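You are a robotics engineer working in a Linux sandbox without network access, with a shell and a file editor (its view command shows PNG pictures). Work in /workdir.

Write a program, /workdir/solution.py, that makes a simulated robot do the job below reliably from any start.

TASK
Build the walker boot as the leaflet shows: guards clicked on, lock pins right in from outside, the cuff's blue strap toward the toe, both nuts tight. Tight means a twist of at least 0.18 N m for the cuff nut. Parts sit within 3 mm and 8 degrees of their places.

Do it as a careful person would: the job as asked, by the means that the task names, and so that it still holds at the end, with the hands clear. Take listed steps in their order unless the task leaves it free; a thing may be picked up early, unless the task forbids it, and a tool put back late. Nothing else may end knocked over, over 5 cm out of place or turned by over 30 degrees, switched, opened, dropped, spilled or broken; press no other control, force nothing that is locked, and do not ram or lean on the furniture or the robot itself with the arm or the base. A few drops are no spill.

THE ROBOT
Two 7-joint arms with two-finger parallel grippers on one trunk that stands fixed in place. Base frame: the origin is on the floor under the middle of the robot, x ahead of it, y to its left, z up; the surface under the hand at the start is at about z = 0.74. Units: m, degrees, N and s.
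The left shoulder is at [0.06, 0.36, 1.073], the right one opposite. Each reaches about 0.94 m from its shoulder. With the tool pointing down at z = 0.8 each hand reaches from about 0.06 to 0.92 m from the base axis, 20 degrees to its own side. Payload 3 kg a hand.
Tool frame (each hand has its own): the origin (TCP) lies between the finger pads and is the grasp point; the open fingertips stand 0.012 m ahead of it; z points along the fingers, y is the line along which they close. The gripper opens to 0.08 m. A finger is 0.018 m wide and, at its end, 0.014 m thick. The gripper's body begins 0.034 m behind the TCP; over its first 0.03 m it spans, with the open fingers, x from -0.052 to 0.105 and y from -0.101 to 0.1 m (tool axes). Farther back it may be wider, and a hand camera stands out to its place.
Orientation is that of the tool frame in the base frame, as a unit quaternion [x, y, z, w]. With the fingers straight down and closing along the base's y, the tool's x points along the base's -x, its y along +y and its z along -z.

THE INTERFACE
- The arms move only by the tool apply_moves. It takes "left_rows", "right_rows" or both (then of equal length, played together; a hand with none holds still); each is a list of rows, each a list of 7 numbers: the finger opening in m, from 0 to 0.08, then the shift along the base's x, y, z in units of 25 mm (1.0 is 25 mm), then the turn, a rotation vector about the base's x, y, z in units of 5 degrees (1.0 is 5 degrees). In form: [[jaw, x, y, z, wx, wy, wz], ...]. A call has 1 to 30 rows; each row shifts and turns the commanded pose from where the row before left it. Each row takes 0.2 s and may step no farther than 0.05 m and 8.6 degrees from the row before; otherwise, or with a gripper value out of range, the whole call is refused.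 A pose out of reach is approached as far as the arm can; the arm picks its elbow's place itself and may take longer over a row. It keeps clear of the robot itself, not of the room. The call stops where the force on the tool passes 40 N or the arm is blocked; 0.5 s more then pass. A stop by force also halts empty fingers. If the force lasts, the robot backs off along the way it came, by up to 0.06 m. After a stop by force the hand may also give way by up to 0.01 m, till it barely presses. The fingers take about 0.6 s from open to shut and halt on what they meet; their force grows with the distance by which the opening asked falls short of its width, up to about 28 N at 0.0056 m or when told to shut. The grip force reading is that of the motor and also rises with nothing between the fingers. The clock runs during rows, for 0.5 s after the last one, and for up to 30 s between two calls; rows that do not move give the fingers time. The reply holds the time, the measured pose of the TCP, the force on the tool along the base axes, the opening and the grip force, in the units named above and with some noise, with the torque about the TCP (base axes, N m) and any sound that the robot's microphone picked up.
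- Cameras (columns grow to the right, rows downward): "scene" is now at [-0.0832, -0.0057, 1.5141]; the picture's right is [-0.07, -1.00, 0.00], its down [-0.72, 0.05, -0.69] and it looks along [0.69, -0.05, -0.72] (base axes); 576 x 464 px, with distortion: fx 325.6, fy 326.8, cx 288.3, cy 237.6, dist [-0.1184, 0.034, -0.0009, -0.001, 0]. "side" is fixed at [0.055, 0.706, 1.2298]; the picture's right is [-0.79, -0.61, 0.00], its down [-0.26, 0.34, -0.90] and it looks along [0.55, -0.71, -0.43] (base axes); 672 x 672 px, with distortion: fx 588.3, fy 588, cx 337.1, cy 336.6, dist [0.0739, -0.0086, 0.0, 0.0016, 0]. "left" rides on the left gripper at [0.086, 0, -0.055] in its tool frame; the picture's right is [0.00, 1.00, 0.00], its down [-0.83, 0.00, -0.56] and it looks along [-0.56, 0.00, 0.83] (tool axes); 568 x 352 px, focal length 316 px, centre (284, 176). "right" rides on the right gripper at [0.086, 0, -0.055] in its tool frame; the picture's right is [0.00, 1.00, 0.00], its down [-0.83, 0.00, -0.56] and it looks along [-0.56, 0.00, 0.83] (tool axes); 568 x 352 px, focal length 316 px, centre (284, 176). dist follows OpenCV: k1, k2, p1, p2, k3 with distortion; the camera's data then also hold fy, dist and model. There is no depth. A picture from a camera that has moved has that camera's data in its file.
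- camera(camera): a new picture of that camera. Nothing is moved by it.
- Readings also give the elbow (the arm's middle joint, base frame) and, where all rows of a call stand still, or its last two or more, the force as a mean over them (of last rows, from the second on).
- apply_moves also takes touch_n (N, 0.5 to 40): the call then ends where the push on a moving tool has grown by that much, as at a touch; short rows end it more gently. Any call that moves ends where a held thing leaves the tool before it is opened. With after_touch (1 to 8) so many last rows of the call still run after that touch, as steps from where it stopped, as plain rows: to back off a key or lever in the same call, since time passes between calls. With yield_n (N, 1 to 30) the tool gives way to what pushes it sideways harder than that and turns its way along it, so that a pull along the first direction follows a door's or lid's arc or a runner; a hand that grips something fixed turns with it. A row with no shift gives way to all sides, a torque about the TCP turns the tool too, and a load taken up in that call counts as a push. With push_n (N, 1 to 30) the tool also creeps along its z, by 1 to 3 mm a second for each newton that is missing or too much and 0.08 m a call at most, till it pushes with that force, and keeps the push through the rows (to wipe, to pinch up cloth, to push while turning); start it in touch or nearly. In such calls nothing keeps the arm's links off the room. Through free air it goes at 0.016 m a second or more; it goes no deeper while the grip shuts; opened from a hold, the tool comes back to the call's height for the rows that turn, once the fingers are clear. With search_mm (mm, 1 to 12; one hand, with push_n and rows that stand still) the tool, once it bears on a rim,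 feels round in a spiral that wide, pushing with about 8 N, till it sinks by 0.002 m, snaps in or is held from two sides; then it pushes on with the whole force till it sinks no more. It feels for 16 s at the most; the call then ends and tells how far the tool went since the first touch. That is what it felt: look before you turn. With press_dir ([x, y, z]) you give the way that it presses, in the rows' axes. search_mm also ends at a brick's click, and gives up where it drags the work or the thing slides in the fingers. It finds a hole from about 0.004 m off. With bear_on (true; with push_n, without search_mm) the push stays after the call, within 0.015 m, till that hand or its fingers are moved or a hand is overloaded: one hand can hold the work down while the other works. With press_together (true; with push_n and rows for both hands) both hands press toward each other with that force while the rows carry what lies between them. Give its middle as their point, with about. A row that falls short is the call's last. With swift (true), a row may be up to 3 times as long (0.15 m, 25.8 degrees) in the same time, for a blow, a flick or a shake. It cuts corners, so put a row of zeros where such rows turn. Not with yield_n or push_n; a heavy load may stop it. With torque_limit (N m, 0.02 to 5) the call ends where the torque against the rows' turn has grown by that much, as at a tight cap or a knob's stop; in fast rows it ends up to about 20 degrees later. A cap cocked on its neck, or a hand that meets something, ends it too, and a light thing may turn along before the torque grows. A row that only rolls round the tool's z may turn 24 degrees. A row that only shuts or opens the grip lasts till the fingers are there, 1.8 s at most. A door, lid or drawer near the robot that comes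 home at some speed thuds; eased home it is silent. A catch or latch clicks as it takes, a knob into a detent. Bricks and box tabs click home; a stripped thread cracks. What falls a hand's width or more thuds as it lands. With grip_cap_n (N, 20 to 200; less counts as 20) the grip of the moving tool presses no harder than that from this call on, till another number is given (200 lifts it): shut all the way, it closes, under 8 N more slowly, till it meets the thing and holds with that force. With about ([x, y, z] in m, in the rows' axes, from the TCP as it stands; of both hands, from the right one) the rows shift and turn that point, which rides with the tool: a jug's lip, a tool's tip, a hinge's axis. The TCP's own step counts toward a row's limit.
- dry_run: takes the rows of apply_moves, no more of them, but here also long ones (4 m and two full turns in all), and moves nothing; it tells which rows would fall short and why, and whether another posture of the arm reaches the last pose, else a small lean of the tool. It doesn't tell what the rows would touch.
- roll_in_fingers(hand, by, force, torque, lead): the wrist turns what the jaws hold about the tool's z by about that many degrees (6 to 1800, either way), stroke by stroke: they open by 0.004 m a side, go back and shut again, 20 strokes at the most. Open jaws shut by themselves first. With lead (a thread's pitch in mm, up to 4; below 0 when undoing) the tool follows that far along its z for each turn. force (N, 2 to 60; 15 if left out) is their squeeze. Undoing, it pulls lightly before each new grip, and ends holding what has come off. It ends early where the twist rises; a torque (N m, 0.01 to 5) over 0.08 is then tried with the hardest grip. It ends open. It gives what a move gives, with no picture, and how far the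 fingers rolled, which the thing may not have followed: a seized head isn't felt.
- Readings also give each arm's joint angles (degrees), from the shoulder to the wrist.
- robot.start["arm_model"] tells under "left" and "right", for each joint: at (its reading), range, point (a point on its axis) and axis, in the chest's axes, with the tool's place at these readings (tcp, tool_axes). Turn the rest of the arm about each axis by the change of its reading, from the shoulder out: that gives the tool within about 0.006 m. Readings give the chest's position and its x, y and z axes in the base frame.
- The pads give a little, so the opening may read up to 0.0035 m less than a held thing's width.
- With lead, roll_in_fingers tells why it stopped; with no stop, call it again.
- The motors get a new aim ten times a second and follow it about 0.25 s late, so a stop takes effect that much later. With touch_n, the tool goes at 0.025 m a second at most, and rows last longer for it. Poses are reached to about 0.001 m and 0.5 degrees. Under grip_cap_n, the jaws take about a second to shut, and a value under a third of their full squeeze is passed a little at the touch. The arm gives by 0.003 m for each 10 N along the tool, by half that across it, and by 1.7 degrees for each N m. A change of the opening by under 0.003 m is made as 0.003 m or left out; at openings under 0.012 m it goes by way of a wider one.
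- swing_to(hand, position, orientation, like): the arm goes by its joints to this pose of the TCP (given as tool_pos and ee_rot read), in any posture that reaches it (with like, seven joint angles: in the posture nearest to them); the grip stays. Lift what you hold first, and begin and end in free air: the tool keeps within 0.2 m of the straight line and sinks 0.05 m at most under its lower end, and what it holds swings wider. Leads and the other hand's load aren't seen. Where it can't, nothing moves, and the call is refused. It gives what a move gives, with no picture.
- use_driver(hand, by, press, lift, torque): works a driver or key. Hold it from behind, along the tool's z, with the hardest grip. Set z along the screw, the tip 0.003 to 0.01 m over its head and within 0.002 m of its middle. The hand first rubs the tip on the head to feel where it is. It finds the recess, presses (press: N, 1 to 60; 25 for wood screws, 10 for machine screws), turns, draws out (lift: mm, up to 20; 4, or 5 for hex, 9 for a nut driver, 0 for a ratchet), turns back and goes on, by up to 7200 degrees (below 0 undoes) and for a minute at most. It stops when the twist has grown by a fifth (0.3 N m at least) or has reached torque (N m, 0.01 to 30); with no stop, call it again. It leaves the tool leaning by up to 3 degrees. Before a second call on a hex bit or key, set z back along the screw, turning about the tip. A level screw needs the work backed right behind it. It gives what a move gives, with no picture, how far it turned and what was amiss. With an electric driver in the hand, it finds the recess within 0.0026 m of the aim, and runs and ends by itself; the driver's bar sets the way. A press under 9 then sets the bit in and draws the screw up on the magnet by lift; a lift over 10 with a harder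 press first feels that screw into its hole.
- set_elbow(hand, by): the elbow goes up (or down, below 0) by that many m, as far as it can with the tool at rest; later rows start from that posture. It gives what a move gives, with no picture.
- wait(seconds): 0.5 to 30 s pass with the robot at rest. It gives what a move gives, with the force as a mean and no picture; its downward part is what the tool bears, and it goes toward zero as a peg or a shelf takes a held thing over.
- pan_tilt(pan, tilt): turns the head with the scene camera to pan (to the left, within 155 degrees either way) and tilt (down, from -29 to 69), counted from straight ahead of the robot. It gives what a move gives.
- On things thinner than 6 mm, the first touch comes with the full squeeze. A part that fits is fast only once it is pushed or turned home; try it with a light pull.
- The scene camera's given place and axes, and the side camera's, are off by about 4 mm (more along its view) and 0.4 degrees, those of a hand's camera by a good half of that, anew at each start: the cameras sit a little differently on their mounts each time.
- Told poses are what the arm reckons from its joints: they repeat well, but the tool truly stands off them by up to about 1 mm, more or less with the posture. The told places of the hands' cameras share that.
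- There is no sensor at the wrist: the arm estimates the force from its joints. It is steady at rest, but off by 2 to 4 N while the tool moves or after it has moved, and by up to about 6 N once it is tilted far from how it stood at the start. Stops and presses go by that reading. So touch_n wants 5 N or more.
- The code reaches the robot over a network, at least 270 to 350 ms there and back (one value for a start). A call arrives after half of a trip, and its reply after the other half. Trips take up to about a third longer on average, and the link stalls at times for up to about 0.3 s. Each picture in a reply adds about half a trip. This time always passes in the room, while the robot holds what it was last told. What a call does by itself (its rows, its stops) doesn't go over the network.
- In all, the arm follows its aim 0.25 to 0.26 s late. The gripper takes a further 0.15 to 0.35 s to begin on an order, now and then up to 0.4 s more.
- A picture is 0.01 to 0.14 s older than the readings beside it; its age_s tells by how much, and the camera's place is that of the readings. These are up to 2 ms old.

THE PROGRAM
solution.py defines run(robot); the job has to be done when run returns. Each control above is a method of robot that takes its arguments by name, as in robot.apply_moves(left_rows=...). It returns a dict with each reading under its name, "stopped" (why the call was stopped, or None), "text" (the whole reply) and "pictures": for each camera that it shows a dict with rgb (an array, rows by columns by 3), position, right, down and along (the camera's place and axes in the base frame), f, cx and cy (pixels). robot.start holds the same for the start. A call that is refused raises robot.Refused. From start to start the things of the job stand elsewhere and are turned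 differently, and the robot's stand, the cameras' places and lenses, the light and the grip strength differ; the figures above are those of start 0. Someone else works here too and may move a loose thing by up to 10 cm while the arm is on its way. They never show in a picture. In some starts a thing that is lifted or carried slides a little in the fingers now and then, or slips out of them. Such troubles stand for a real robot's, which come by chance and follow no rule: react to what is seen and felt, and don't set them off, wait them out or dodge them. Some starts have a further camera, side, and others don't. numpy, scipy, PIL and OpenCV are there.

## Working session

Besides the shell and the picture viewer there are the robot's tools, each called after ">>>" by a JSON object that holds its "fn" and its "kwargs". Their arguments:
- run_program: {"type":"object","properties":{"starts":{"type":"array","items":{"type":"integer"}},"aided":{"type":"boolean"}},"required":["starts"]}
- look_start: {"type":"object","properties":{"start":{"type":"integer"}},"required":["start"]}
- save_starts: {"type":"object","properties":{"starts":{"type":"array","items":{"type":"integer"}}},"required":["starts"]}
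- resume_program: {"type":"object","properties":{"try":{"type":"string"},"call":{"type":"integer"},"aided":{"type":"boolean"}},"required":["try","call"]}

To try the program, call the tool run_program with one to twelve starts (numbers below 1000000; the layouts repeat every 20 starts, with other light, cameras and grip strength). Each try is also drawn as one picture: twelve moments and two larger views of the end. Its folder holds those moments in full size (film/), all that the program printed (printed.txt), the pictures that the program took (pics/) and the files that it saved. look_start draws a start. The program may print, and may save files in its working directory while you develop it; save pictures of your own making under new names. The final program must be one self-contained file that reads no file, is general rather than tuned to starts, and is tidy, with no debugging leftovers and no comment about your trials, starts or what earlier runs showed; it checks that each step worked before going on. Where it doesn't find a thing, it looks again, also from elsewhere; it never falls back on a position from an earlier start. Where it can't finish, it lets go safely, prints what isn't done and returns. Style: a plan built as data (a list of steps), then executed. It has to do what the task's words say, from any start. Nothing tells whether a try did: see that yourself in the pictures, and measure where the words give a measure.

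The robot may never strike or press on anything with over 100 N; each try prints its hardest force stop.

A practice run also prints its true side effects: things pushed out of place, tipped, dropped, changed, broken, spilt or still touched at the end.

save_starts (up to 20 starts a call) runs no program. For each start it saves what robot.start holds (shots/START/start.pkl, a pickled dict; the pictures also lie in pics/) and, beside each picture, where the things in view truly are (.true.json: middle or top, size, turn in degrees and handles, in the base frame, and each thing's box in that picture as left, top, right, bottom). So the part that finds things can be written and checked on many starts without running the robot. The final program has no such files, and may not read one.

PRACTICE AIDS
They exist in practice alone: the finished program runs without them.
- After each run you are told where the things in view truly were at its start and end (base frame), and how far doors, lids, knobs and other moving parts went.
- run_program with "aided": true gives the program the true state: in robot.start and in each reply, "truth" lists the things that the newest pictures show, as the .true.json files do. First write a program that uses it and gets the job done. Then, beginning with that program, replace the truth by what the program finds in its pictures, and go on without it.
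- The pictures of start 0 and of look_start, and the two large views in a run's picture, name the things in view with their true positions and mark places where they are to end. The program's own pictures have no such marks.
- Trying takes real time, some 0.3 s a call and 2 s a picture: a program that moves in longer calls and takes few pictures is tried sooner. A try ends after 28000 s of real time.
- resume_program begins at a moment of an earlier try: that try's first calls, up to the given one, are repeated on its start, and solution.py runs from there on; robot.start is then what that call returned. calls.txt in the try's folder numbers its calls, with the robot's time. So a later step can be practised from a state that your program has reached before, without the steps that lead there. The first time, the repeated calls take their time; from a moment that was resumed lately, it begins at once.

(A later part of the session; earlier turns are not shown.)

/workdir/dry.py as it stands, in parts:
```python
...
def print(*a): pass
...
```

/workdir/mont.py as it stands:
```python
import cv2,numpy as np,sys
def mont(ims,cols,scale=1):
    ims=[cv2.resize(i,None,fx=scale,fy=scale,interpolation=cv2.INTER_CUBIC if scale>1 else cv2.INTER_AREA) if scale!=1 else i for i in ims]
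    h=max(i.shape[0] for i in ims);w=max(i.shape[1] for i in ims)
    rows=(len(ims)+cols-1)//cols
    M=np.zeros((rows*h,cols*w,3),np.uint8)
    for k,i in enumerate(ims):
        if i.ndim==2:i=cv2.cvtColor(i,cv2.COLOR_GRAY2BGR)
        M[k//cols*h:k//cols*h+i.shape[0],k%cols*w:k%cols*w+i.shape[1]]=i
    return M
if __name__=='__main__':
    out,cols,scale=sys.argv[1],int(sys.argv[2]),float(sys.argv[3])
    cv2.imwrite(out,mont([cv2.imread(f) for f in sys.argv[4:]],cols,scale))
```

```bash
cd /workdir && cat > chk40.py <<'E'
import numpy as np
names='sole long mid short cush cuff up pin up pin toe heel nut nut'.split()
D={65:"540 -49 773 -90;618 -50 775 -90;625 -50 786 -91;627 -50 795 -90;490 -49 773 -91;618 -50 910 -90;617 -106 857 -91;618 13 790 -91;617 6 857 -92;617 -114 790 90;422 -48 781 -90;664 -50 788 -90;617 -106 942 117;617 6 942 109",
66:"496 -157 773 -78;572 -141 775 -78;579 -140 786 -78;582 -140 795 -78;446 -167 773 101;571 -142 910 -78;583 -196 857 -79;558 -79 790 -79;560 -87 857 -80;584 -204 790 102;380 -181 781 -78;617 -132 788 -78;583 -196 942 137;560 -87 942 137",
67:"540 -168 773 -108;614 -193 775 -109;621 -195 786 -108;623 -196 795 -108;493 -152 773 71;613 -193 910 -107;596 -246 857 -109;633 -133 790 -108;630 -140 857 -110;593 -253 790 72;428 -131 781 -108;658 -208 788 -108;596 -246 942 123;630 -140 942 134",
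68:"498 -112 773 -116;568 -146 775 -117;575 -150 786 -117;577 -151 795 -116;453 -91 773 64;568 -146 910 -115;544 -196 857 -116;595 -89 790 -116;592 -96 857 -117;540 -204 790 64;392 -61 781 -116;610 -167 788 -116;544 -196 942 122;592 -96 942 120",
69:"557 -182 773 -96;634 -190 775 -95;641 -190 786 -95;644 -191 795 -96;507 -177 773 -95;633 -190 910 -95;628 -245 857 -97;640 -126 790 -96;639 -134 857 -97;627 -253 790 84;439 -170 781 -96;680 -194 788 -96;629 -245 942 109;639 -134 942 116",
70:"521 37 773 -89;599 38 775 -89;606 38 786 -89;608 39 795 -88;471 37 773 90;599 38 910 -88;600 -17 857 -89;599 -26 790 91;597 94 857 -90;598 102 790 -90;403 35 781 -89;645 39 788 -89;600 -17 942 125;597 94 942 159",
71:"439 -115 773 -107;513 -139 775 -106;520 -141 786 -106;522 -141 795 -107;391 -100 773 -107;512 -137 910 -107;496 -191 857 -107;494 -199 790 73;528 -84 857 -108;531 -77 790 -107;326 -81 781 -107;557 -152 788 -107;496 -191 942 94;528 -84 942 123",
72:"540 -185 773 -100;616 -198 775 -100;624 -199 786 -100;626 -200 795 -100;490 -176 773 80;615 -198 910 -99;606 -253 857 -101;626 -136 790 -100;625 -143 857 -101;605 -262 790 80;424 -165 781 -100;662 -206 788 -100;607 -253 942 114;625 -143 942 152",
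80:"628 -55 773 -76;703 -37 775 -76;710 -35 786 -75;712 -35 795 -76;580 -67 773 -76;703 -37 910 -76;717 -91 857 -76;718 -99 790 104;690 18 857 -77;688 25 790 -76;514 -83 781 -76;749 -25 788 -76;717 -90 942 -131;690 18 942 145",
82:"477 54 773 -109;550 28 775 -109;557 26 786 -108;559 25 795 -109;429 70 773 70;549 29 910 -109;567 81 857 -110;529 -32 790 71;532 -24 857 -110;570 88 790 -109;365 92 781 -109;594 13 788 -110;567 81 942 139;532 -24 942 127"}
for s,t in D.items():
    a=np.array([r.split() for r in t.split(';')],float)
    y=a[11,:2]-a[10,:2]; y/=np.linalg.norm(y); x=np.array([y[1],-y[0]])
    d=a[:,:2]-a[0,:2]
    print(s,' '.join(f"{n}({p@x:+.0f},{p@y:.0f})" for n,p in zip(names[1:],d[1:])),'| max turn',max(abs((a[1:12,3]-a[0,3]+90)%180-90)),'cuff',a[5,3]-a[0,3])
E
python3 chk40.py
for s in 65 66 67 68 69 70 71 72 80 82; do awk -v s=$s 'BEGIN{printf s": "} /roll_in/{printf "%.0f ", $2-p} {p=$2} END{print ""}' runs/040_start$s/calls.txt; done; grep -i -E 'stop|force' runs/040_start{65,80}/calls.txt | head
```

```text
65 long(+0,78) mid(+0,85) short(+0,87) cush(+0,-50) cuff(+0,78) up(+56,77) pin(-63,77) up(-56,77) pin(+64,78) toe(-0,-118) heel(-0,124) nut(+56,77) nut(-56,77) | max turn 2.0 cuff 0.0
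66 long(-0,78) mid(+0,85) short(+1,88) cush(-0,-51) cuff(+0,76) up(+56,77) pin(-64,77) up(-56,77) pin(+64,77) toe(+0,-118) heel(+0,124) nut(+56,77) nut(-56,77) | max turn 2.0 cuff 0.0
67 long(+0,78) mid(-0,85) short(+0,88) cush(-0,-50) cuff(+1,77) up(+56,78) pin(-63,77) up(-55,76) pin(+64,77) toe(+0,-118) heel(+0,125) nut(+56,78) nut(-55,76) | max turn 2.0 cuff 1.0
68 long(-0,78) mid(+1,86) short(+1,88) cush(+1,-50) cuff(-0,78) up(+55,78) pin(-63,77) up(-55,78) pin(+64,78) toe(+0,-118) heel(+0,125) nut(+55,78) nut(-55,78) | max turn 1.0 cuff 1.0
69 long(+0,77) mid(-0,84) short(+0,87) cush(-0,-50) cuff(+0,76) up(+56,77) pin(-64,77) up(-56,77) pin(+64,77) toe(-0,-119) heel(-0,124) nut(+56,78) nut(-56,77) | max turn 1.0 cuff 1.0
70 long(+0,78) mid(+0,85) short(-1,87) cush(-1,-50) cuff(+0,78) up(+55,78) pin(+64,77) up(-56,77) pin(-64,78) toe(+0,-118) heel(+0,124) nut(+55,78) nut(-56,77) | max turn 1.0 cuff 1.0
71 long(+1,78) mid(+1,85) short(+0,87) cush(-0,-50) cuff(-0,76) up(+56,77) pin(+64,77) up(-56,76) pin(-63,77) toe(+1,-118) heel(+1,124) nut(+56,77) nut(-56,76) | max turn 1.0 cuff 0.0
72 long(-0,77) mid(-0,85) short(+0,87) cush(-0,-51) cuff(+0,76) up(+56,77) pin(-63,76) up(-56,77) pin(+65,77) toe(-0,-118) heel(-0,124) nut(+56,78) nut(-56,77) | max turn 1.0 cuff 1.0
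80 long(+0,77) mid(+0,84) short(+1,86) cush(+0,-49) cuff(+0,77) up(+56,78) pin(+64,77) up(-56,78) pin(-63,77) toe(-0,-117) heel(-0,125) nut(+55,78) nut(-56,78) | max turn 1.0 cuff 0.0
82 long(+1,77) mid(+0,85) short(+1,87) cush(+1,-51) cuff(+0,76) up(-55,76) pin(+64,77) up(+56,77) pin(-62,77) toe(+1,-118) heel(+1,124) nut(-55,76) nut(+56,77) | max turn 1.0 cuff 0.0
65: 66 64 36 13 66 63 36 13 
66: 66 63 35 13 66 63 36 13 
67: 64 61 34 12 65 62 34 31 
68: 66 63 34 15 64 64 34 13 
69: 65 63 36 15 65 63 36 13 
70: 67 63 37 13 68 64 35 13 
71: 64 62 34 12 64 62 34 13 
72: 64 62 35 13 68 64 26 13 
80: 66 64 36 15 66 63 36 34 22 
82: 65 62 35 13 64 61 34 13 
```

```bash
cd /workdir && ls runs/040_start80/pics | tail -6; ls runs/040_start80/pics | wc -l; grep -h -A1 'roll_in' runs/039_start55/o.txt | cut -c1-260 | head -20
```

```text
617_right.json
617_right.png
637_left.json
637_left.png
638_right.json
638_right.png
262
```

```bash
cd /workdir; python3 mont.py v/a.png 2 1 runs/040_start80/pics/637_left.png runs/040_start80/pics/638_right.png $(ls runs/040_start72/pics/*.png | tail -2); cmp solution.py final_b.py && echo same
```

```text
same
```

View /workdir/v/a.png

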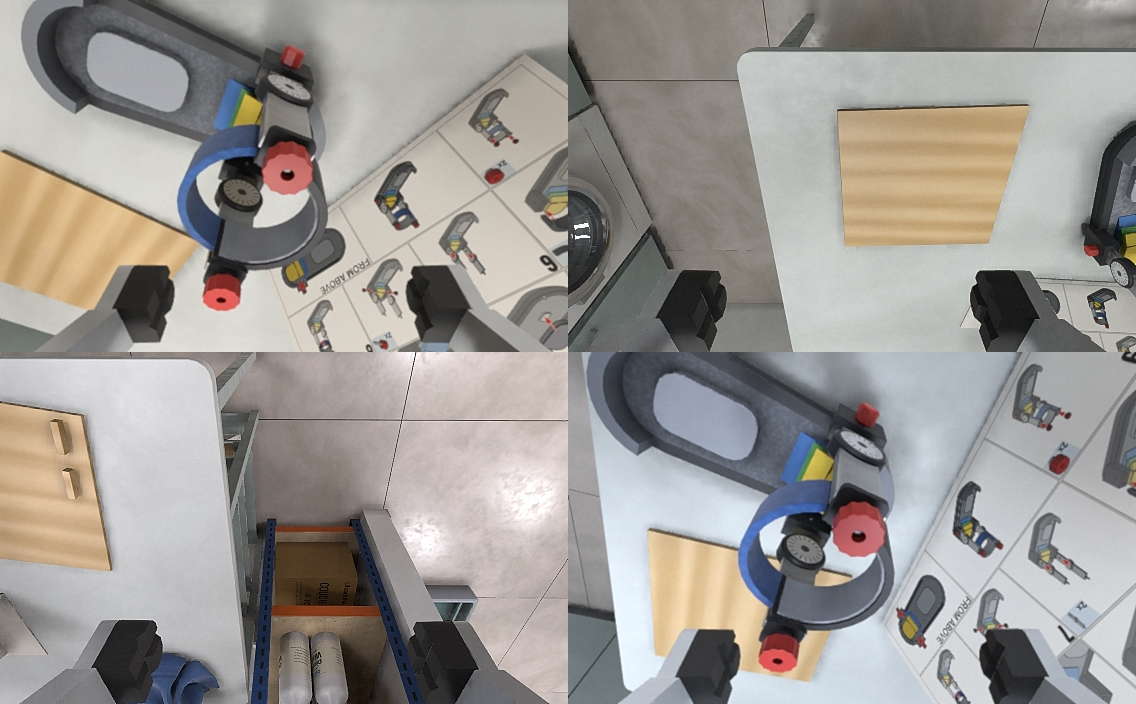

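>>> {"fn": "run_program", "kwargs": {"starts": [73,75,76,77,78,79,81,83,84,94]}}

```text
start 73: the program ran to its end; ended at 1620 s after 606 calls; force stops 0; side effects: none; picture: runs/041_start73/film.png
truly, at the start (base frame, m): boot sole middle [0.624, 0.069, 0.773], turned -73.0 degrees; long heel wedge middle [0.538, -0.295, 0.755], turned -90.0 degrees; middle heel wedge middle [0.517, -0.391, 0.755], turned 130.0 degrees; short heel wedge middle [0.548, -0.205, 0.753], turned -90.0 degrees; forefoot cushion middle [0.68, -0.203, 0.753], turned -90.0 degrees; calf cuff middle [0.727, 0.444, 0.77], turned -108.0 degrees; boot upright middle [0.518, 0.426, 0.764], turned -51.0 degrees; lock pin middle [0.483, 0.291, 0.757], turned -104.0 degrees; boot upright middle [0.584, 0.409, 0.764], turned -51.0 degrees; lock pin middle [0.549, 0.274, 0.757], turned -104.0 degrees; toe guard middle [0.718, -0.343, 0.761], turned -90.0 degrees; heel guard middle [0.641, -0.343, 0.768], turned -90.0 degrees; cuff nut middle [0.635, 0.282, 0.757], turned 166.0 degrees; cuff nut middle [0.688, 0.268, 0.757], turned 166.0 degrees; boot left board middle [0.61, 0.366, 0.75], turned -104.0 degrees; boot leaflet middle [0.915, -0.062, 0.873], turned -92.0 degrees
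truly, at the end (base frame, m): boot sole middle [0.626, 0.068, 0.773], turned -74.0 degrees; long heel wedge middle [0.7, 0.09, 0.775], turned -74.0 degrees; middle heel wedge middle [0.707, 0.092, 0.786], turned -74.0 degrees; short heel wedge middle [0.709, 0.092, 0.795], turned -73.0 degrees; forefoot cushion middle [0.578, 0.054, 0.773], turned -74.0 degrees; calf cuff middle [0.7, 0.089, 0.91], turned -73.0 degrees; boot upright middle [0.716, 0.036, 0.857], turned -74.0 degrees; lock pin middle [0.682, 0.15, 0.79], turned -74.0 degrees; boot upright middle [0.684, 0.143, 0.857], turned -75.0 degrees; lock pin middle [0.718, 0.028, 0.79], turned 106.0 degrees; toe guard middle [0.513, 0.034, 0.781], turned -74.0 degrees; heel guard middle [0.745, 0.102, 0.788], turned -74.0 degrees; cuff nut middle [0.716, 0.036, 0.942], turned 125.0 degrees; cuff nut middle [0.684, 0.143, 0.942], turned 162.0 degrees; boot left board middle [0.61, 0.366, 0.75], turned -104.0 degrees
cushion: the cushion is not where it was
cuff: the cuff slipped out of the fingers
The boot is built.

start 75: the program ran to its end; ended at 1802 s after 680 calls; force stops 0; side effects: none; picture: runs/041_start75/film.png
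truly, at the start (base frame, m): boot sole middle [0.66, -0.009, 0.773], turned -72.0 degrees; long heel wedge middle [0.59, -0.312, 0.755], turned -83.0 degrees; middle heel wedge middle [0.608, -0.401, 0.755], turned -83.0 degrees; short heel wedge middle [0.589, -0.222, 0.753], turned -83.0 degrees; forefoot cushion middle [0.72, -0.205, 0.753], turned -83.0 degrees; calf cuff middle [0.773, 0.372, 0.77], turned -23.0 degrees; boot upright middle [0.537, 0.358, 0.764], turned -43.0 degrees; lock pin middle [0.52, 0.219, 0.757], turned -97.0 degrees; boot upright middle [0.604, 0.35, 0.764], turned -43.0 degrees; lock pin middle [0.588, 0.211, 0.757], turned -97.0 degrees; toe guard middle [0.774, -0.339, 0.761], turned -83.0 degrees; heel guard middle [0.684, -0.332, 0.768], turned 106.0 degrees; cuff nut middle [0.671, 0.23, 0.757], turned 173.0 degrees; cuff nut middle [0.726, 0.223, 0.757], turned 173.0 degrees; boot left board middle [0.636, 0.31, 0.75], turned -97.0 degrees; boot right board middle [0.666, -0.303, 0.744], turned -83.0 degrees
truly, at the end (base frame, m): boot sole middle [0.662, -0.011, 0.773], turned -73.0 degrees; long heel wedge middle [0.737, 0.011, 0.775], turned -73.0 degrees; middle heel wedge middle [0.744, 0.014, 0.786], turned -73.0 degrees; short heel wedge middle [0.746, 0.014, 0.795], turned -73.0 degrees; forefoot cushion middle [0.615, -0.026, 0.773], turned -73.0 degrees; calf cuff middle [0.736, 0.011, 0.91], turned -72.0 degrees; boot upright middle [0.753, -0.043, 0.857], turned -73.0 degrees; lock pin middle [0.755, -0.051, 0.79], turned 107.0 degrees; boot upright middle [0.719, 0.065, 0.857], turned -74.0 degrees; lock pin middle [0.717, 0.072, 0.79], turned -73.0 degrees; toe guard middle [0.55, -0.046, 0.781], turned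 -73.0 degrees; heel guard middle [0.781, 0.025, 0.788], turned -73.0 degrees; cuff nut middle [0.753, -0.043, 0.942], turned 70.0 degrees; cuff nut middle [0.719, 0.065, 0.942], turned 130.0 degrees
middle wedge: the middle wedge slipped out of the fingers
The boot is built.

start 76: the program ran to its end; ended at 1385 s after 526 calls; force stops 0; side effects: none; picture: runs/041_start76/film.png
truly, at the start (base frame, m): boot sole middle [0.594, 0.037, 0.773], turned -87.0 degrees; long heel wedge middle [0.551, -0.298, 0.755], turned -86.0 degrees; middle heel wedge middle [0.546, -0.387, 0.755], turned 11.0 degrees; short heel wedge middle [0.554, -0.208, 0.753], turned -86.0 degrees; forefoot cushion middle [0.685, -0.196, 0.753], turned -86.0 degrees; calf cuff middle [0.719, 0.443, 0.77], turned 81.0 degrees; boot upright middle [0.494, 0.354, 0.764], turned -28.0 degrees; lock pin middle [0.517, 0.216, 0.757], turned -81.0 degrees; boot upright middle [0.561, 0.366, 0.764], turned -28.0 degrees; lock pin middle [0.584, 0.228, 0.757], turned -81.0 degrees; toe guard middle [0.733, -0.304, 0.761], turned 104.0 degrees; heel guard middle [0.657, -0.338, 0.768], turned -86.0 degrees; cuff nut middle [0.659, 0.269, 0.757], turned -171.0 degrees; cuff nut middle [0.713, 0.279, 0.757], turned -171.0 degrees; boot right board middle [0.627, -0.292, 0.744], turned -86.0 degrees; boot left board middle [0.602, 0.336, 0.75], turned -81.0 degrees
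truly, at the end (base frame, m): boot sole middle [0.595, 0.037, 0.773], turned -86.0 degrees; long heel wedge middle [0.673, 0.041, 0.775], turned -86.0 degrees; middle heel wedge middle [0.68, 0.042, 0.786], turned -86.0 degrees; short heel wedge middle [0.682, 0.042, 0.795], turned -86.0 degrees; forefoot cushion middle [0.545, 0.034, 0.773], turned -87.0 degrees; calf cuff middle [0.672, 0.042, 0.91], turned -86.0 degrees; boot upright middle [0.676, -0.014, 0.857], turned -87.0 degrees; lock pin middle [0.676, -0.023, 0.79], turned 94.0 degrees; boot upright middle [0.668, 0.097, 0.857], turned -88.0 degrees; lock pin middle [0.668, 0.105, 0.79], turned -87.0 degrees; toe guard middle [0.477, 0.029, 0.781], turned -86.0 degrees; heel guard middle [0.719, 0.044, 0.788], turned -86.0 degrees; cuff nut middle [0.676, -0.014, 0.942], turned 127.0 degrees; cuff nut middle [0.668, 0.097, 0.942], turned 170.0 degrees
The boot is built.

start 77: the program ran to its end; ended at 1523 s after 571 calls; force stops 0; side effects: none; picture: runs/041_start77/film.png
truly, at the start (base frame, m): boot sole middle [0.581, -0.149, 0.773], turned -84.0 degrees; long heel wedge middle [0.548, -0.436, 0.755], turned -80.0 degrees; middle heel wedge middle [0.48, -0.579, 0.747], turned -141.0 degrees; short heel wedge middle [0.542, -0.346, 0.753], turned -80.0 degrees; forefoot cushion middle [0.729, -0.35, 0.753], turned -79.0 degrees; calf cuff middle [0.74, 0.203, 0.769], turned -12.0 degrees; boot upright middle [0.489, 0.195, 0.764], turned -31.0 degrees; lock pin middle [0.483, 0.055, 0.757], turned -92.0 degrees; boot upright middle [0.557, 0.192, 0.764], turned -31.0 degrees; lock pin middle [0.551, 0.053, 0.757], turned -92.0 degrees; toe guard middle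 [0.734, -0.452, 0.761], turned -80.0 degrees; heel guard middle [0.658, -0.466, 0.768], turned -80.0 degrees; cuff nut middle [0.633, 0.078, 0.757], turned 178.0 degrees; cuff nut middle [0.688, 0.076, 0.757], turned 178.0 degrees; boot left board middle [0.591, 0.155, 0.75], turned -92.0 degrees; boot right board middle [0.624, -0.423, 0.744], turned -80.0 degrees
truly, at the end (base frame, m): boot sole middle [0.583, -0.151, 0.773], turned -84.0 degrees; long heel wedge middle [0.66, -0.144, 0.775], turned -84.0 degrees; middle heel wedge middle [0.667, -0.143, 0.786], turned -84.0 degrees; short heel wedge middle [0.669, -0.143, 0.795], turned -84.0 degrees; forefoot cushion middle [0.533, -0.156, 0.773], turned -85.0 degrees; calf cuff middle [0.659, -0.143, 0.91], turned -84.0 degrees; boot upright middle [0.665, -0.199, 0.857], turned -85.0 degrees; lock pin middle [0.653, -0.08, 0.79], turned -85.0 degrees; boot upright middle [0.654, -0.088, 0.857], turned -86.0 degrees; lock pin middle [0.666, -0.207, 0.79], turned 95.0 degrees; toe guard middle [0.465, -0.163, 0.781], turned -84.0 degrees; heel guard middle [0.706, -0.139, 0.788], turned -84.0 degrees; cuff nut middle [0.665, -0.199, 0.942], turned 129.0 degrees; cuff nut middle [0.654, -0.088, 0.942], turned 122.0 degrees; boot right board middle [0.624, -0.423, 0.744], turned -80.0 degrees
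toe guard: the toe guard slipped out of the fingers
The boot is built.

start 78: the program ran to its end; ended at 1414 s after 535 calls; force stops 2, the hardest at 40 N; side effects: none; picture: runs/041_start78/film.png
truly, at the start (base frame, m): boot sole middle [0.493, -0.061, 0.773], turned -75.0 degrees; long heel wedge middle [0.42, -0.377, 0.755], turned 81.0 degrees; middle heel wedge middle [0.443, -0.49, 0.755], turned -58.0 degrees; short heel wedge middle [0.439, -0.262, 0.753], turned -89.0 degrees; forefoot cushion middle [0.571, -0.257, 0.753], turned -89.0 degrees; calf cuff middle [0.604, 0.35, 0.77], turned -14.0 degrees; boot upright middle [0.404, 0.303, 0.764], turned -36.0 degrees; lock pin middle [0.4, 0.163, 0.757], turned -92.0 degrees; boot upright middle [0.472, 0.301, 0.764], turned -36.0 degrees; lock pin middle [0.468, 0.161, 0.757], turned -92.0 degrees; toe guard middle [0.612, -0.396, 0.761], turned -89.0 degrees; heel guard middle [0.535, -0.398, 0.768], turned -89.0 degrees; cuff nut middle [0.55, 0.188, 0.757], turned 178.0 degrees; cuff nut middle [0.605, 0.186, 0.757], turned 178.0 degrees; boot left board middle [0.507, 0.264, 0.75], turned -92.0 degrees; boot leaflet middle [0.852, -0.068, 0.873], turned -73.0 degrees
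truly, at the end (base frame, m): boot sole middle [0.495, -0.063, 0.773], turned -75.0 degrees; long heel wedge middle [0.57, -0.042, 0.775], turned -74.0 degrees; middle heel wedge middle [0.577, -0.04, 0.786], turned -75.0 degrees; short heel wedge middle [0.579, -0.04, 0.795], turned -75.0 degrees; forefoot cushion middle [0.447, -0.076, 0.773], turned -75.0 degrees; calf cuff middle [0.57, -0.042, 0.91], turned -74.0 degrees; boot upright middle [0.584, -0.096, 0.857], turned -75.0 degrees; lock pin middle [0.586, -0.104, 0.79], turned 105.0 degrees; boot upright middle [0.555, 0.011, 0.857], turned -76.0 degrees; lock pin middle [0.553, 0.019, 0.79], turned -75.0 degrees; toe guard middle [0.381, -0.094, 0.781], turned -75.0 degrees; heel guard middle [0.615, -0.03, 0.788], turned -75.0 degrees; cuff nut middle [0.584, -0.096, 0.942], turned 146.0 degrees; cuff nut middle [0.555, 0.011, 0.942], turned 139.0 degrees; boot right board middle [0.508, -0.35, 0.744], turned -89.0 degrees
The boot is built.

start 79: the program ran to its end; ended at 1612 s after 593 calls; force stops 0; side effects: none; picture: runs/041_start79/film.png
truly, at the start (base frame, m): boot sole middle [0.576, -0.045, 0.773], turned -114.0 degrees; long heel wedge middle [0.44, -0.341, 0.755], turned 68.0 degrees; middle heel wedge middle [0.433, -0.445, 0.755], turned -82.0 degrees; short heel wedge middle [0.498, -0.255, 0.753], turned -90.0 degrees; forefoot cushion middle [0.63, -0.253, 0.753], turned -90.0 degrees; calf cuff middle [0.618, 0.413, 0.77], turned 139.0 degrees; boot upright middle [0.426, 0.361, 0.764], turned -37.0 degrees; lock pin middle [0.42, 0.221, 0.757], turned -93.0 degrees; boot upright middle [0.494, 0.358, 0.764], turned -37.0 degrees; lock pin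 middle [0.488, 0.218, 0.757], turned -93.0 degrees; toe guard middle [0.668, -0.393, 0.761], turned -90.0 degrees; heel guard middle [0.581, -0.399, 0.768], turned -66.0 degrees; cuff nut middle [0.57, 0.243, 0.757], turned 177.0 degrees; cuff nut middle [0.625, 0.241, 0.757], turned 177.0 degrees; boot left board middle [0.529, 0.32, 0.75], turned -93.0 degrees; boot right board middle [0.565, -0.345, 0.744], turned -90.0 degrees
truly, at the end (base frame, m): boot sole middle [0.578, -0.045, 0.773], turned -113.0 degrees; long heel wedge middle [0.649, -0.076, 0.775], turned -113.0 degrees; middle heel wedge middle [0.656, -0.079, 0.786], turned -113.0 degrees; short heel wedge middle [0.657, -0.08, 0.795], turned -113.0 degrees; forefoot cushion middle [0.532, -0.025, 0.773], turned 66.0 degrees; calf cuff middle [0.648, -0.075, 0.91], turned -113.0 degrees; boot upright middle [0.627, -0.127, 0.857], turned -114.0 degrees; lock pin middle [0.623, -0.134, 0.79], turned 66.0 degrees; boot upright middle [0.671, -0.024, 0.857], turned -114.0 degrees; lock pin middle [0.674, -0.017, 0.79], turned -113.0 degrees; toe guard middle [0.47, 0.002, 0.781], turned -113.0 degrees; heel guard middle [0.692, -0.094, 0.788], turned -113.0 degrees; cuff nut middle [0.627, -0.127, 0.942], turned 138.0 degrees; cuff nut middle [0.671, -0.024, 0.942], turned 143.0 degrees; boot left board middle [0.529, 0.32, 0.75], turned -93.0 degrees; boot right board middle [0.565, -0.345, 0.744], turned -90.0 degrees
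long wedge: the long wedge slipped out of the fingers
The boot is built.

start 81: the program ran to its end; ended at 1545 s after 575 calls; force stops 0; side effects: none; picture: runs/041_start81/film.png
truly, at the start (base frame, m): boot sole middle [0.588, -0.089, 0.773], turned -98.0 degrees; long heel wedge middle [0.476, -0.386, 0.755], turned -89.0 degrees; middle heel wedge middle [0.449, -0.499, 0.755], turned -169.0 degrees; short heel wedge middle [0.485, -0.296, 0.753], turned -89.0 degrees; forefoot cushion middle [0.617, -0.292, 0.753], turned -89.0 degrees; calf cuff middle [0.735, 0.303, 0.768], turned -173.0 degrees; boot upright middle [0.466, 0.283, 0.764], turned -29.0 degrees; lock pin middle [0.459, 0.143, 0.757], turned -93.0 degrees; boot upright middle [0.534, 0.28, 0.764], turned -29.0 degrees; lock pin middle [0.526, 0.14, 0.757], turned -93.0 degrees; toe guard middle [0.672, -0.406, 0.761], turned 149.0 degrees; heel guard middle [0.58, -0.433, 0.768], turned -89.0 degrees; cuff nut middle [0.609, 0.164, 0.757], turned 177.0 degrees; cuff nut middle [0.664, 0.162, 0.757], turned 177.0 degrees; boot left board middle [0.568, 0.242, 0.75], turned -93.0 degrees; boot right board middle [0.553, -0.385, 0.744], turned -89.0 degrees
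truly, at the end (base frame, m): boot sole middle [0.589, -0.089, 0.773], turned -98.0 degrees; long heel wedge middle [0.666, -0.099, 0.775], turned -98.0 degrees; middle heel wedge middle [0.673, -0.1, 0.786], turned -98.0 degrees; short heel wedge middle [0.675, -0.101, 0.795], turned -97.0 degrees; forefoot cushion middle [0.539, -0.082, 0.773], turned -98.0 degrees; calf cuff middle [0.665, -0.099, 0.91], turned -96.0 degrees; boot upright middle [0.658, -0.154, 0.857], turned -98.0 degrees; lock pin middle [0.657, -0.162, 0.79], turned 82.0 degrees; boot upright middle [0.672, -0.044, 0.857], turned -99.0 degrees; lock pin middle [0.674, -0.037, 0.79], turned -98.0 degrees; toe guard middle [0.472, -0.073, 0.781], turned -98.0 degrees; heel guard middle [0.712, -0.106, 0.788], turned -98.0 degrees; cuff nut middle [0.658, -0.154, 0.942], turned 121.0 degrees; cuff nut middle [0.672, -0.044, 0.942], turned 142.0 degrees; boot right board middle [0.553, -0.385, 0.744], turned -89.0 degrees
short wedge: the short wedge is not where it was
The boot is built.

start 83: the program ran to its end; ended at 1627 s after 605 calls; force stops 0; side effects: none; picture: runs/041_start83/film.png
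truly, at the start (base frame, m): boot sole middle [0.595, -0.077, 0.773], turned -88.0 degrees; long heel wedge middle [0.554, -0.352, 0.755], turned -86.0 degrees; middle heel wedge middle [0.549, -0.479, 0.755], turned -6.0 degrees; short heel wedge middle [0.558, -0.262, 0.753], turned -86.0 degrees; forefoot cushion middle [0.69, -0.251, 0.753], turned -86.0 degrees; calf cuff middle [0.746, 0.313, 0.77], turned 72.0 degrees; boot upright middle [0.535, 0.326, 0.764], turned -50.0 degrees; lock pin middle [0.495, 0.192, 0.757], turned -107.0 degrees; boot upright middle [0.6, 0.307, 0.764], turned -50.0 degrees; lock pin middle [0.56, 0.173, 0.757], turned -107.0 degrees; toe guard middle [0.737, -0.388, 0.761], turned -86.0 degrees; heel guard middle [0.66, -0.393, 0.768], turned -86.0 degrees; cuff nut middle [0.646, 0.177, 0.757], turned 163.0 degrees; cuff nut middle [0.699, 0.162, 0.757], turned 163.0 degrees; boot left board middle [0.625, 0.262, 0.75], turned -107.0 degrees; boot right board middle [0.631, -0.347, 0.744], turned -86.0 degrees
truly, at the end (base frame, m): boot sole middle [0.594, -0.077, 0.773], turned -88.0 degrees; long heel wedge middle [0.672, -0.074, 0.775], turned -87.0 degrees; middle heel wedge middle [0.68, -0.074, 0.786], turned -88.0 degrees; short heel wedge middle [0.682, -0.074, 0.795], turned -87.0 degrees; forefoot cushion middle [0.544, -0.08, 0.773], turned -87.0 degrees; calf cuff middle [0.671, -0.074, 0.91], turned -87.0 degrees; boot upright middle [0.674, -0.13, 0.857], turned -88.0 degrees; lock pin middle [0.674, -0.138, 0.79], turned 92.0 degrees; boot upright middle [0.669, -0.018, 0.857], turned -89.0 degrees; lock pin middle [0.669, -0.011, 0.79], turned -87.0 degrees; toe guard middle [0.477, -0.082, 0.781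], turned -88.0 degrees; heel guard middle [0.718, -0.072, 0.788], turned -88.0 degrees; cuff nut middle [0.674, -0.13, 0.942], turned 45.0 degrees; cuff nut middle [0.669, -0.018, 0.942], turned 107.0 degrees
right lock pin: the lock pin is not where it was
The boot is built.

start 84: the program ran to its end; ended at 1549 s after 575 calls; force stops 0; side effects: none; picture: runs/041_start84/film.png
truly, at the start (base frame, m): boot sole middle [0.573, -0.127, 0.773], turned -70.0 degrees; long heel wedge middle [0.423, -0.514, 0.755], turned -47.0 degrees; middle heel wedge middle [0.505, -0.618, 0.755], turned 112.0 degrees; short heel wedge middle [0.493, -0.397, 0.753], turned -88.0 degrees; forefoot cushion middle [0.625, -0.391, 0.753], turned -88.0 degrees; calf cuff middle [0.714, 0.231, 0.769], turned -164.0 degrees; boot upright middle [0.468, 0.194, 0.764], turned -37.0 degrees; lock pin middle [0.455, 0.055, 0.757], turned -96.0 degrees; boot upright middle [0.536, 0.188, 0.764], turned -37.0 degrees; lock pin middle [0.523, 0.048, 0.757], turned -96.0 degrees; toe guard middle [0.654, -0.533, 0.761], turned 86.0 degrees; heel guard middle [0.591, -0.532, 0.768], turned -88.0 degrees; cuff nut middle [0.606, 0.069, 0.757], turned 174.0 degrees; cuff nut middle [0.661, 0.064, 0.757], turned 174.0 degrees; boot left board middle [0.569, 0.148, 0.75], turned -96.0 degrees; boot right board middle [0.563, -0.485, 0.744], turned -88.0 degrees
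truly, at the end (base frame, m): boot sole middle [0.574, -0.129, 0.773], turned -72.0 degrees; long heel wedge middle [0.648, -0.105, 0.775], turned -72.0 degrees; middle heel wedge middle [0.654, -0.102, 0.786], turned -73.0 degrees; short heel wedge middle [0.656, -0.101, 0.795], turned -72.0 degrees; forefoot cushion middle [0.527, -0.146, 0.773], turned -72.0 degrees; calf cuff middle [0.647, -0.105, 0.91], turned -71.0 degrees; boot upright middle [0.665, -0.158, 0.857], turned -72.0 degrees; lock pin middle [0.667, -0.165, 0.79], turned 108.0 degrees; boot upright middle [0.63, -0.052, 0.857], turned -72.0 degrees; lock pin middle [0.627, -0.045, 0.79], turned -71.0 degrees; toe guard middle [0.462, -0.166, 0.781], turned -72.0 degrees; heel guard middle [0.692, -0.09, 0.788], turned -72.0 degrees; cuff nut middle [0.665, -0.158, 0.942], turned 163.0 degrees; cuff nut middle [0.63, -0.053, 0.942], turned 170.0 degrees; boot right board middle [0.563, -0.485, 0.744], turned -88.0 degrees
left lock pin: the lock pin is not where it was
The boot is built.

start 94: the program ran to its end; ended at 1617 s after 602 calls; force stops 0; side effects: none; picture: runs/041_start94/film.png
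truly, at the start (base frame, m): boot sole middle [0.467, -0.083, 0.773], turned -89.0 degrees; long heel wedge middle [0.36, -0.349, 0.755], turned 98.0 degrees; middle heel wedge middle [0.419, -0.473, 0.755], turned 95.0 degrees; short heel wedge middle [0.398, -0.255, 0.753], turned -90.0 degrees; forefoot cushion middle [0.53, -0.253, 0.753], turned -90.0 degrees; calf cuff middle [0.535, 0.367, 0.77], turned 18.0 degrees; boot upright middle [0.343, 0.325, 0.764], turned -28.0 degrees; lock pin middle [0.35, 0.186, 0.757], turned -87.0 degrees; boot upright middle [0.411, 0.329, 0.764], turned -28.0 degrees; lock pin middle [0.418, 0.189, 0.757], turned -87.0 degrees; toe guard middle [0.581, -0.369, 0.761], turned 128.0 degrees; heel guard middle [0.491, -0.393, 0.768], turned -90.0 degrees; cuff nut middle [0.497, 0.222, 0.757], turned -177.0 degrees; cuff nut middle [0.552, 0.225, 0.757], turned -177.0 degrees; boot leaflet middle [0.764, -0.07, 0.873], turned -83.0 degrees; boot left board middle [0.448, 0.295, 0.75], turned -87.0 degrees
truly, at the end (base frame, m): boot sole middle [0.468, -0.083, 0.773], turned -89.0 degrees; long heel wedge middle [0.545, -0.081, 0.775], turned -88.0 degrees; middle heel wedge middle [0.552, -0.081, 0.786], turned -88.0 degrees; short heel wedge middle [0.555, -0.081, 0.795], turned -88.0 degrees; forefoot cushion middle [0.417, -0.084, 0.773], turned -90.0 degrees; calf cuff middle [0.545, -0.081, 0.91], turned -88.0 degrees; boot upright middle [0.547, -0.137, 0.857], turned -89.0 degrees; lock pin middle [0.546, -0.145, 0.79], turned 91.0 degrees; boot upright middle [0.543, -0.025, 0.857], turned -90.0 degrees; lock pin middle [0.543, -0.018, 0.79], turned -89.0 degrees; toe guard middle [0.35, -0.086, 0.781],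 turned -88.0 degrees; heel guard middle [0.592, -0.08, 0.788], turned -89.0 degrees; cuff nut middle [0.547, -0.136, 0.942], turned 139.0 degrees; cuff nut middle [0.543, -0.025, 0.942], turned 139.0 degrees; boot right board middle [0.465, -0.345, 0.744], turned -90.0 degrees; boot left board middle [0.448, 0.294, 0.75], turned -87.0 degrees
The boot is built.
```

```bash
cd /workdir && cat > chk41.py <<'E'
import numpy as np
names='sole long mid short cush cuff up pin up pin toe heel nut nut'.split()
D={73:"626 68 -74;700 90 -74;707 92 -74;709 92 -73;578 54 -74;700 89 -73;716 36 -74;682 150 -74;684 143 -75;718 28 106;513 34 -74;745 102 -74;716 36 125;684 143 162",
75:"662 -11 -73;737 11 -73;744 14 -73;746 14 -73;615 -26 -73;736 11 -72;753 -43 -73;755 -51 107;719 65 -74;717 72 -73;550 -46 -73;781 25 -73;753 -43 70;719 65 130",
76:"595 37 -86;673 41 -86;680 42 -86;682 42 -86;545 34 -87;672 42 -86;676 -14 -87;676 -23 94;668 97 -88;668 105 -87;477 29 -86;719 44 -86;676 -14 127;668 97 170",
77:"583 -151 -84;660 -144 -84;667 -143 -84;669 -143 -84;533 -156 -85;659 -143 -84;665 -199 -85;653 -80 -85;654 -88 -86;666 -207 95;465 -163 -84;706 -139 -84;665 -199 129;654 -88 122",
78:"495 -63 -75;570 -42 -74;577 -40 -75;579 -40 -75;447 -76 -75;570 -42 -74;584 -96 -75;586 -104 105;555 11 -76;553 19 -75;381 -94 -75;615 -30 -75;584 -96 146;555 11 139",
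79:"578 -45 -113;649 -76 -113;656 -79 -113;657 -80 -113;532 -25 66;648 -75 -113;627 -127 -114;623 -134 66;671 -24 -114;674 -17 -113;470 2 -113;692 -94 -113;627 -127 138;671 -24 143",
81:"589 -89 -98;666 -99 -98;673 -100 -98;675 -101 -97;539 -82 -98;665 -99 -96;658 -154 -98;657 -162 82;672 -44 -99;674 -37 -98;472 -73 -98;712 -106 -98;658 -154 121;672 -44 142",
83:"594 -77 -88;672 -74 -87;680 -74 -88;682 -74 -87;544 -80 -87;671 -74 -87;674 -130 -88;674 -138 92;669 -18 -89;669 -11 -87;477 -82 -88;718 -72 -88;674 -130 45;669 -18 107",
84:"574 -129 -72;648 -105 -72;654 -102 -73;656 -101 -72;527 -146 -72;647 -105 -71;665 -158 -72;667 -165 108;630 -52 -72;627 -45 -71;462 -166 -72;692 -90 -72;665 -158 163;630 -53 170",
94:"468 -83 -89;545 -81 -88;552 -81 -88;555 -81 -88;417 -84 -90;545 -81 -88;547 -137 -89;546 -145 91;543 -25 -90;543 -18 -89;350 -86 -88;592 -80 -89;547 -136 139;543 -25 139"}
for s,t in D.items():
    a=np.array([r.split() for r in t.split(';')],float)
    y=a[11,:2]-a[10,:2]; y/=np.linalg.norm(y); x=np.array([y[1],-y[0]])
    d=a[:,:2]-a[0,:2]
    print(s,' '.join(f"{n}({p@x:+.0f},{p@y:.0f})" for n,p in zip(names[1:],d[1:])),'| max turn',max(abs((a[1:12,2]-a[0,2]+90)%180-90)),'cuff',a[5,2]-a[0,2])
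E
python3 chk41.py
for s in 73 75 76 77 78 79 81 83 84 94; do awk -v s=$s 'BEGIN{printf s": "} /roll_in/{printf "%.0f ", $2-p} {p=$2} END{print ""}' runs/041_start$s/calls.txt; done
cmp solution.py final_b.py && cmp solution.py runs/041_start94/solution.py && echo "solution.py is the tested file"; grep -c DBG solution.py
echo slips; grep -c 'slipped' runs/04[01]_start*/printed.txt | grep -v ':0'; cat runs/04[01]_start*/printed.txt | sed 's/^[^:]*: the [a-z ]* \(slipped\|is not\|was not\|does not\)/\1/' | sort | uniq -c
```

```text
73 long(-0,77) mid(-0,84) short(+0,86) cush(-0,-50) cuff(+1,77) up(+56,77) pin(-63,77) up(-56,77) pin(+64,77) toe(+1,-118) heel(+1,124) nut(+56,77) nut(-56,77) | max turn 1.0 cuff 1.0
75 long(+1,78) mid(+0,86) short(+1,88) cush(+1,-49) cuff(+1,77) up(+57,78) pin(+66,77) up(-56,77) pin(-63,77) toe(+1,-117) heel(+1,124) nut(+57,78) nut(-56,77) | max turn 1.0 cuff 1.0
76 long(+1,78) mid(+0,85) short(+0,87) cush(-0,-50) cuff(-0,77) up(+56,78) pin(+65,77) up(-55,77) pin(-63,77) toe(+1,-118) heel(+1,124) nut(+56,78) nut(-55,77) | max turn 2.0 cuff 0.0
77 long(+1,77) mid(+0,84) short(+1,86) cush(+0,-50) cuff(-0,76) up(+56,77) pin(-64,77) up(-56,77) pin(+64,77) toe(+0,-119) heel(+0,124) nut(+56,77) nut(-56,77) | max turn 2.0 cuff 0.0
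78 long(-0,78) mid(-1,85) short(-0,87) cush(-0,-50) cuff(-0,78) up(+55,77) pin(+64,77) up(-56,77) pin(-64,78) toe(-0,-118) heel(-0,124) nut(+55,77) nut(-56,77) | max turn 1.0 cuff 1.0
79 long(+0,77) mid(+0,85) short(+1,86) cush(-0,-50) cuff(-0,76) up(+56,78) pin(+64,77) up(-56,77) pin(-64,77) toe(-0,-118) heel(-0,124) nut(+56,78) nut(-56,77) | max turn 1.0 cuff 0.0
81 long(-1,78) mid(-1,85) short(+0,87) cush(-0,-50) cuff(-0,77) up(+55,77) pin(+63,77) up(-56,76) pin(-63,77) toe(+0,-118) heel(+0,124) nut(+55,77) nut(-56,76) | max turn 2.0 cuff 2.0
83 long(+0,78) mid(+1,86) short(+1,88) cush(+1,-50) cuff(+0,77) up(+56,78) pin(+64,77) up(-56,77) pin(-63,78) toe(+0,-117) heel(+0,124) nut(+56,78) nut(-56,77) | max turn 1.0 cuff 1.0
84 long(+0,78) mid(-1,84) short(-1,87) cush(+1,-50) cuff(+0,77) up(+56,77) pin(+63,77) up(-56,77) pin(-63,77) toe(-0,-118) heel(-0,124) nut(+56,77) nut(-55,77) | max turn 1.0 cuff 1.0
94 long(-0,77) mid(+0,84) short(+0,87) cush(-0,-51) cuff(-0,77) up(+56,78) pin(+64,76) up(-56,76) pin(-63,77) toe(+0,-118) heel(+0,124) nut(+55,78) nut(-56,76) | max turn 1.0 cuff 1.0
73: 65 63 36 13 66 63 35 13 
75: 66 62 36 13 66 63 36 13 
76: 64 62 36 13 64 63 34 13 
77: 66 64 36 16 65 62 36 13 
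78: 65 63 35 15 65 63 35 13 
79: 64 62 35 12 64 62 34 12 
81: 66 63 36 13 68 64 35 13 
83: 66 63 36 15 66 63 35 13 
84: 66 65 35 17 67 63 34 13 
94: 65 64 36 13 67 63 35 13 
solution.py is the tested file
0
slips
runs/040_start65/printed.txt:3
runs/040_start69/printed.txt:2
runs/040_start82/printed.txt:1
runs/041_start73/printed.txt:1
runs/041_start75/printed.txt:1
runs/041_start77/printed.txt:1
runs/041_start79/printed.txt:1
     20 The boot is built.
      1 does not enter its seat
      7 is not where it was
     10 slipped out of the fingers
      2 was not gripped
```

View /workdir/runs/041_start78/film.png

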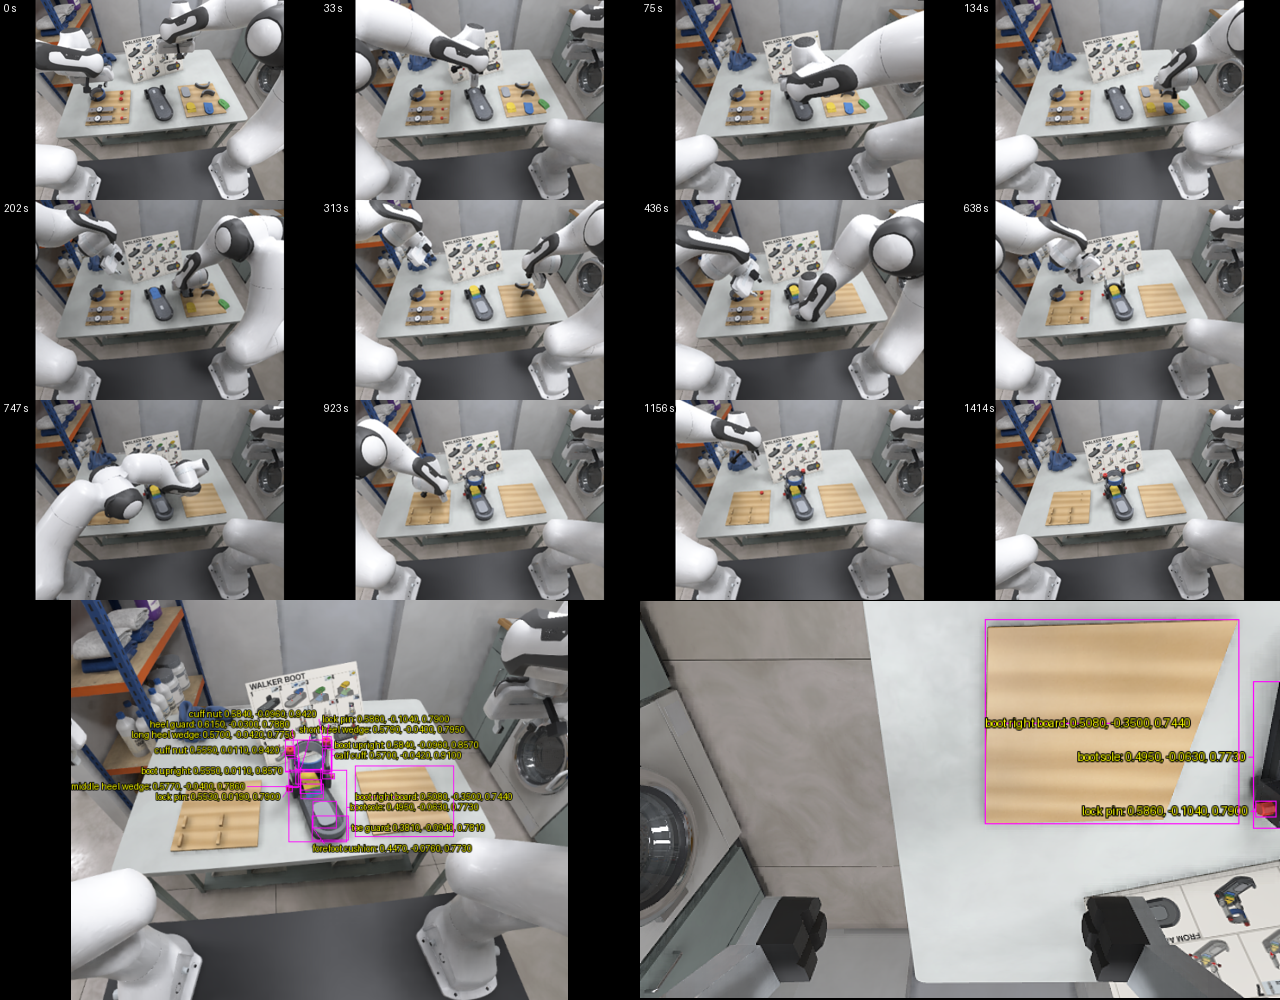

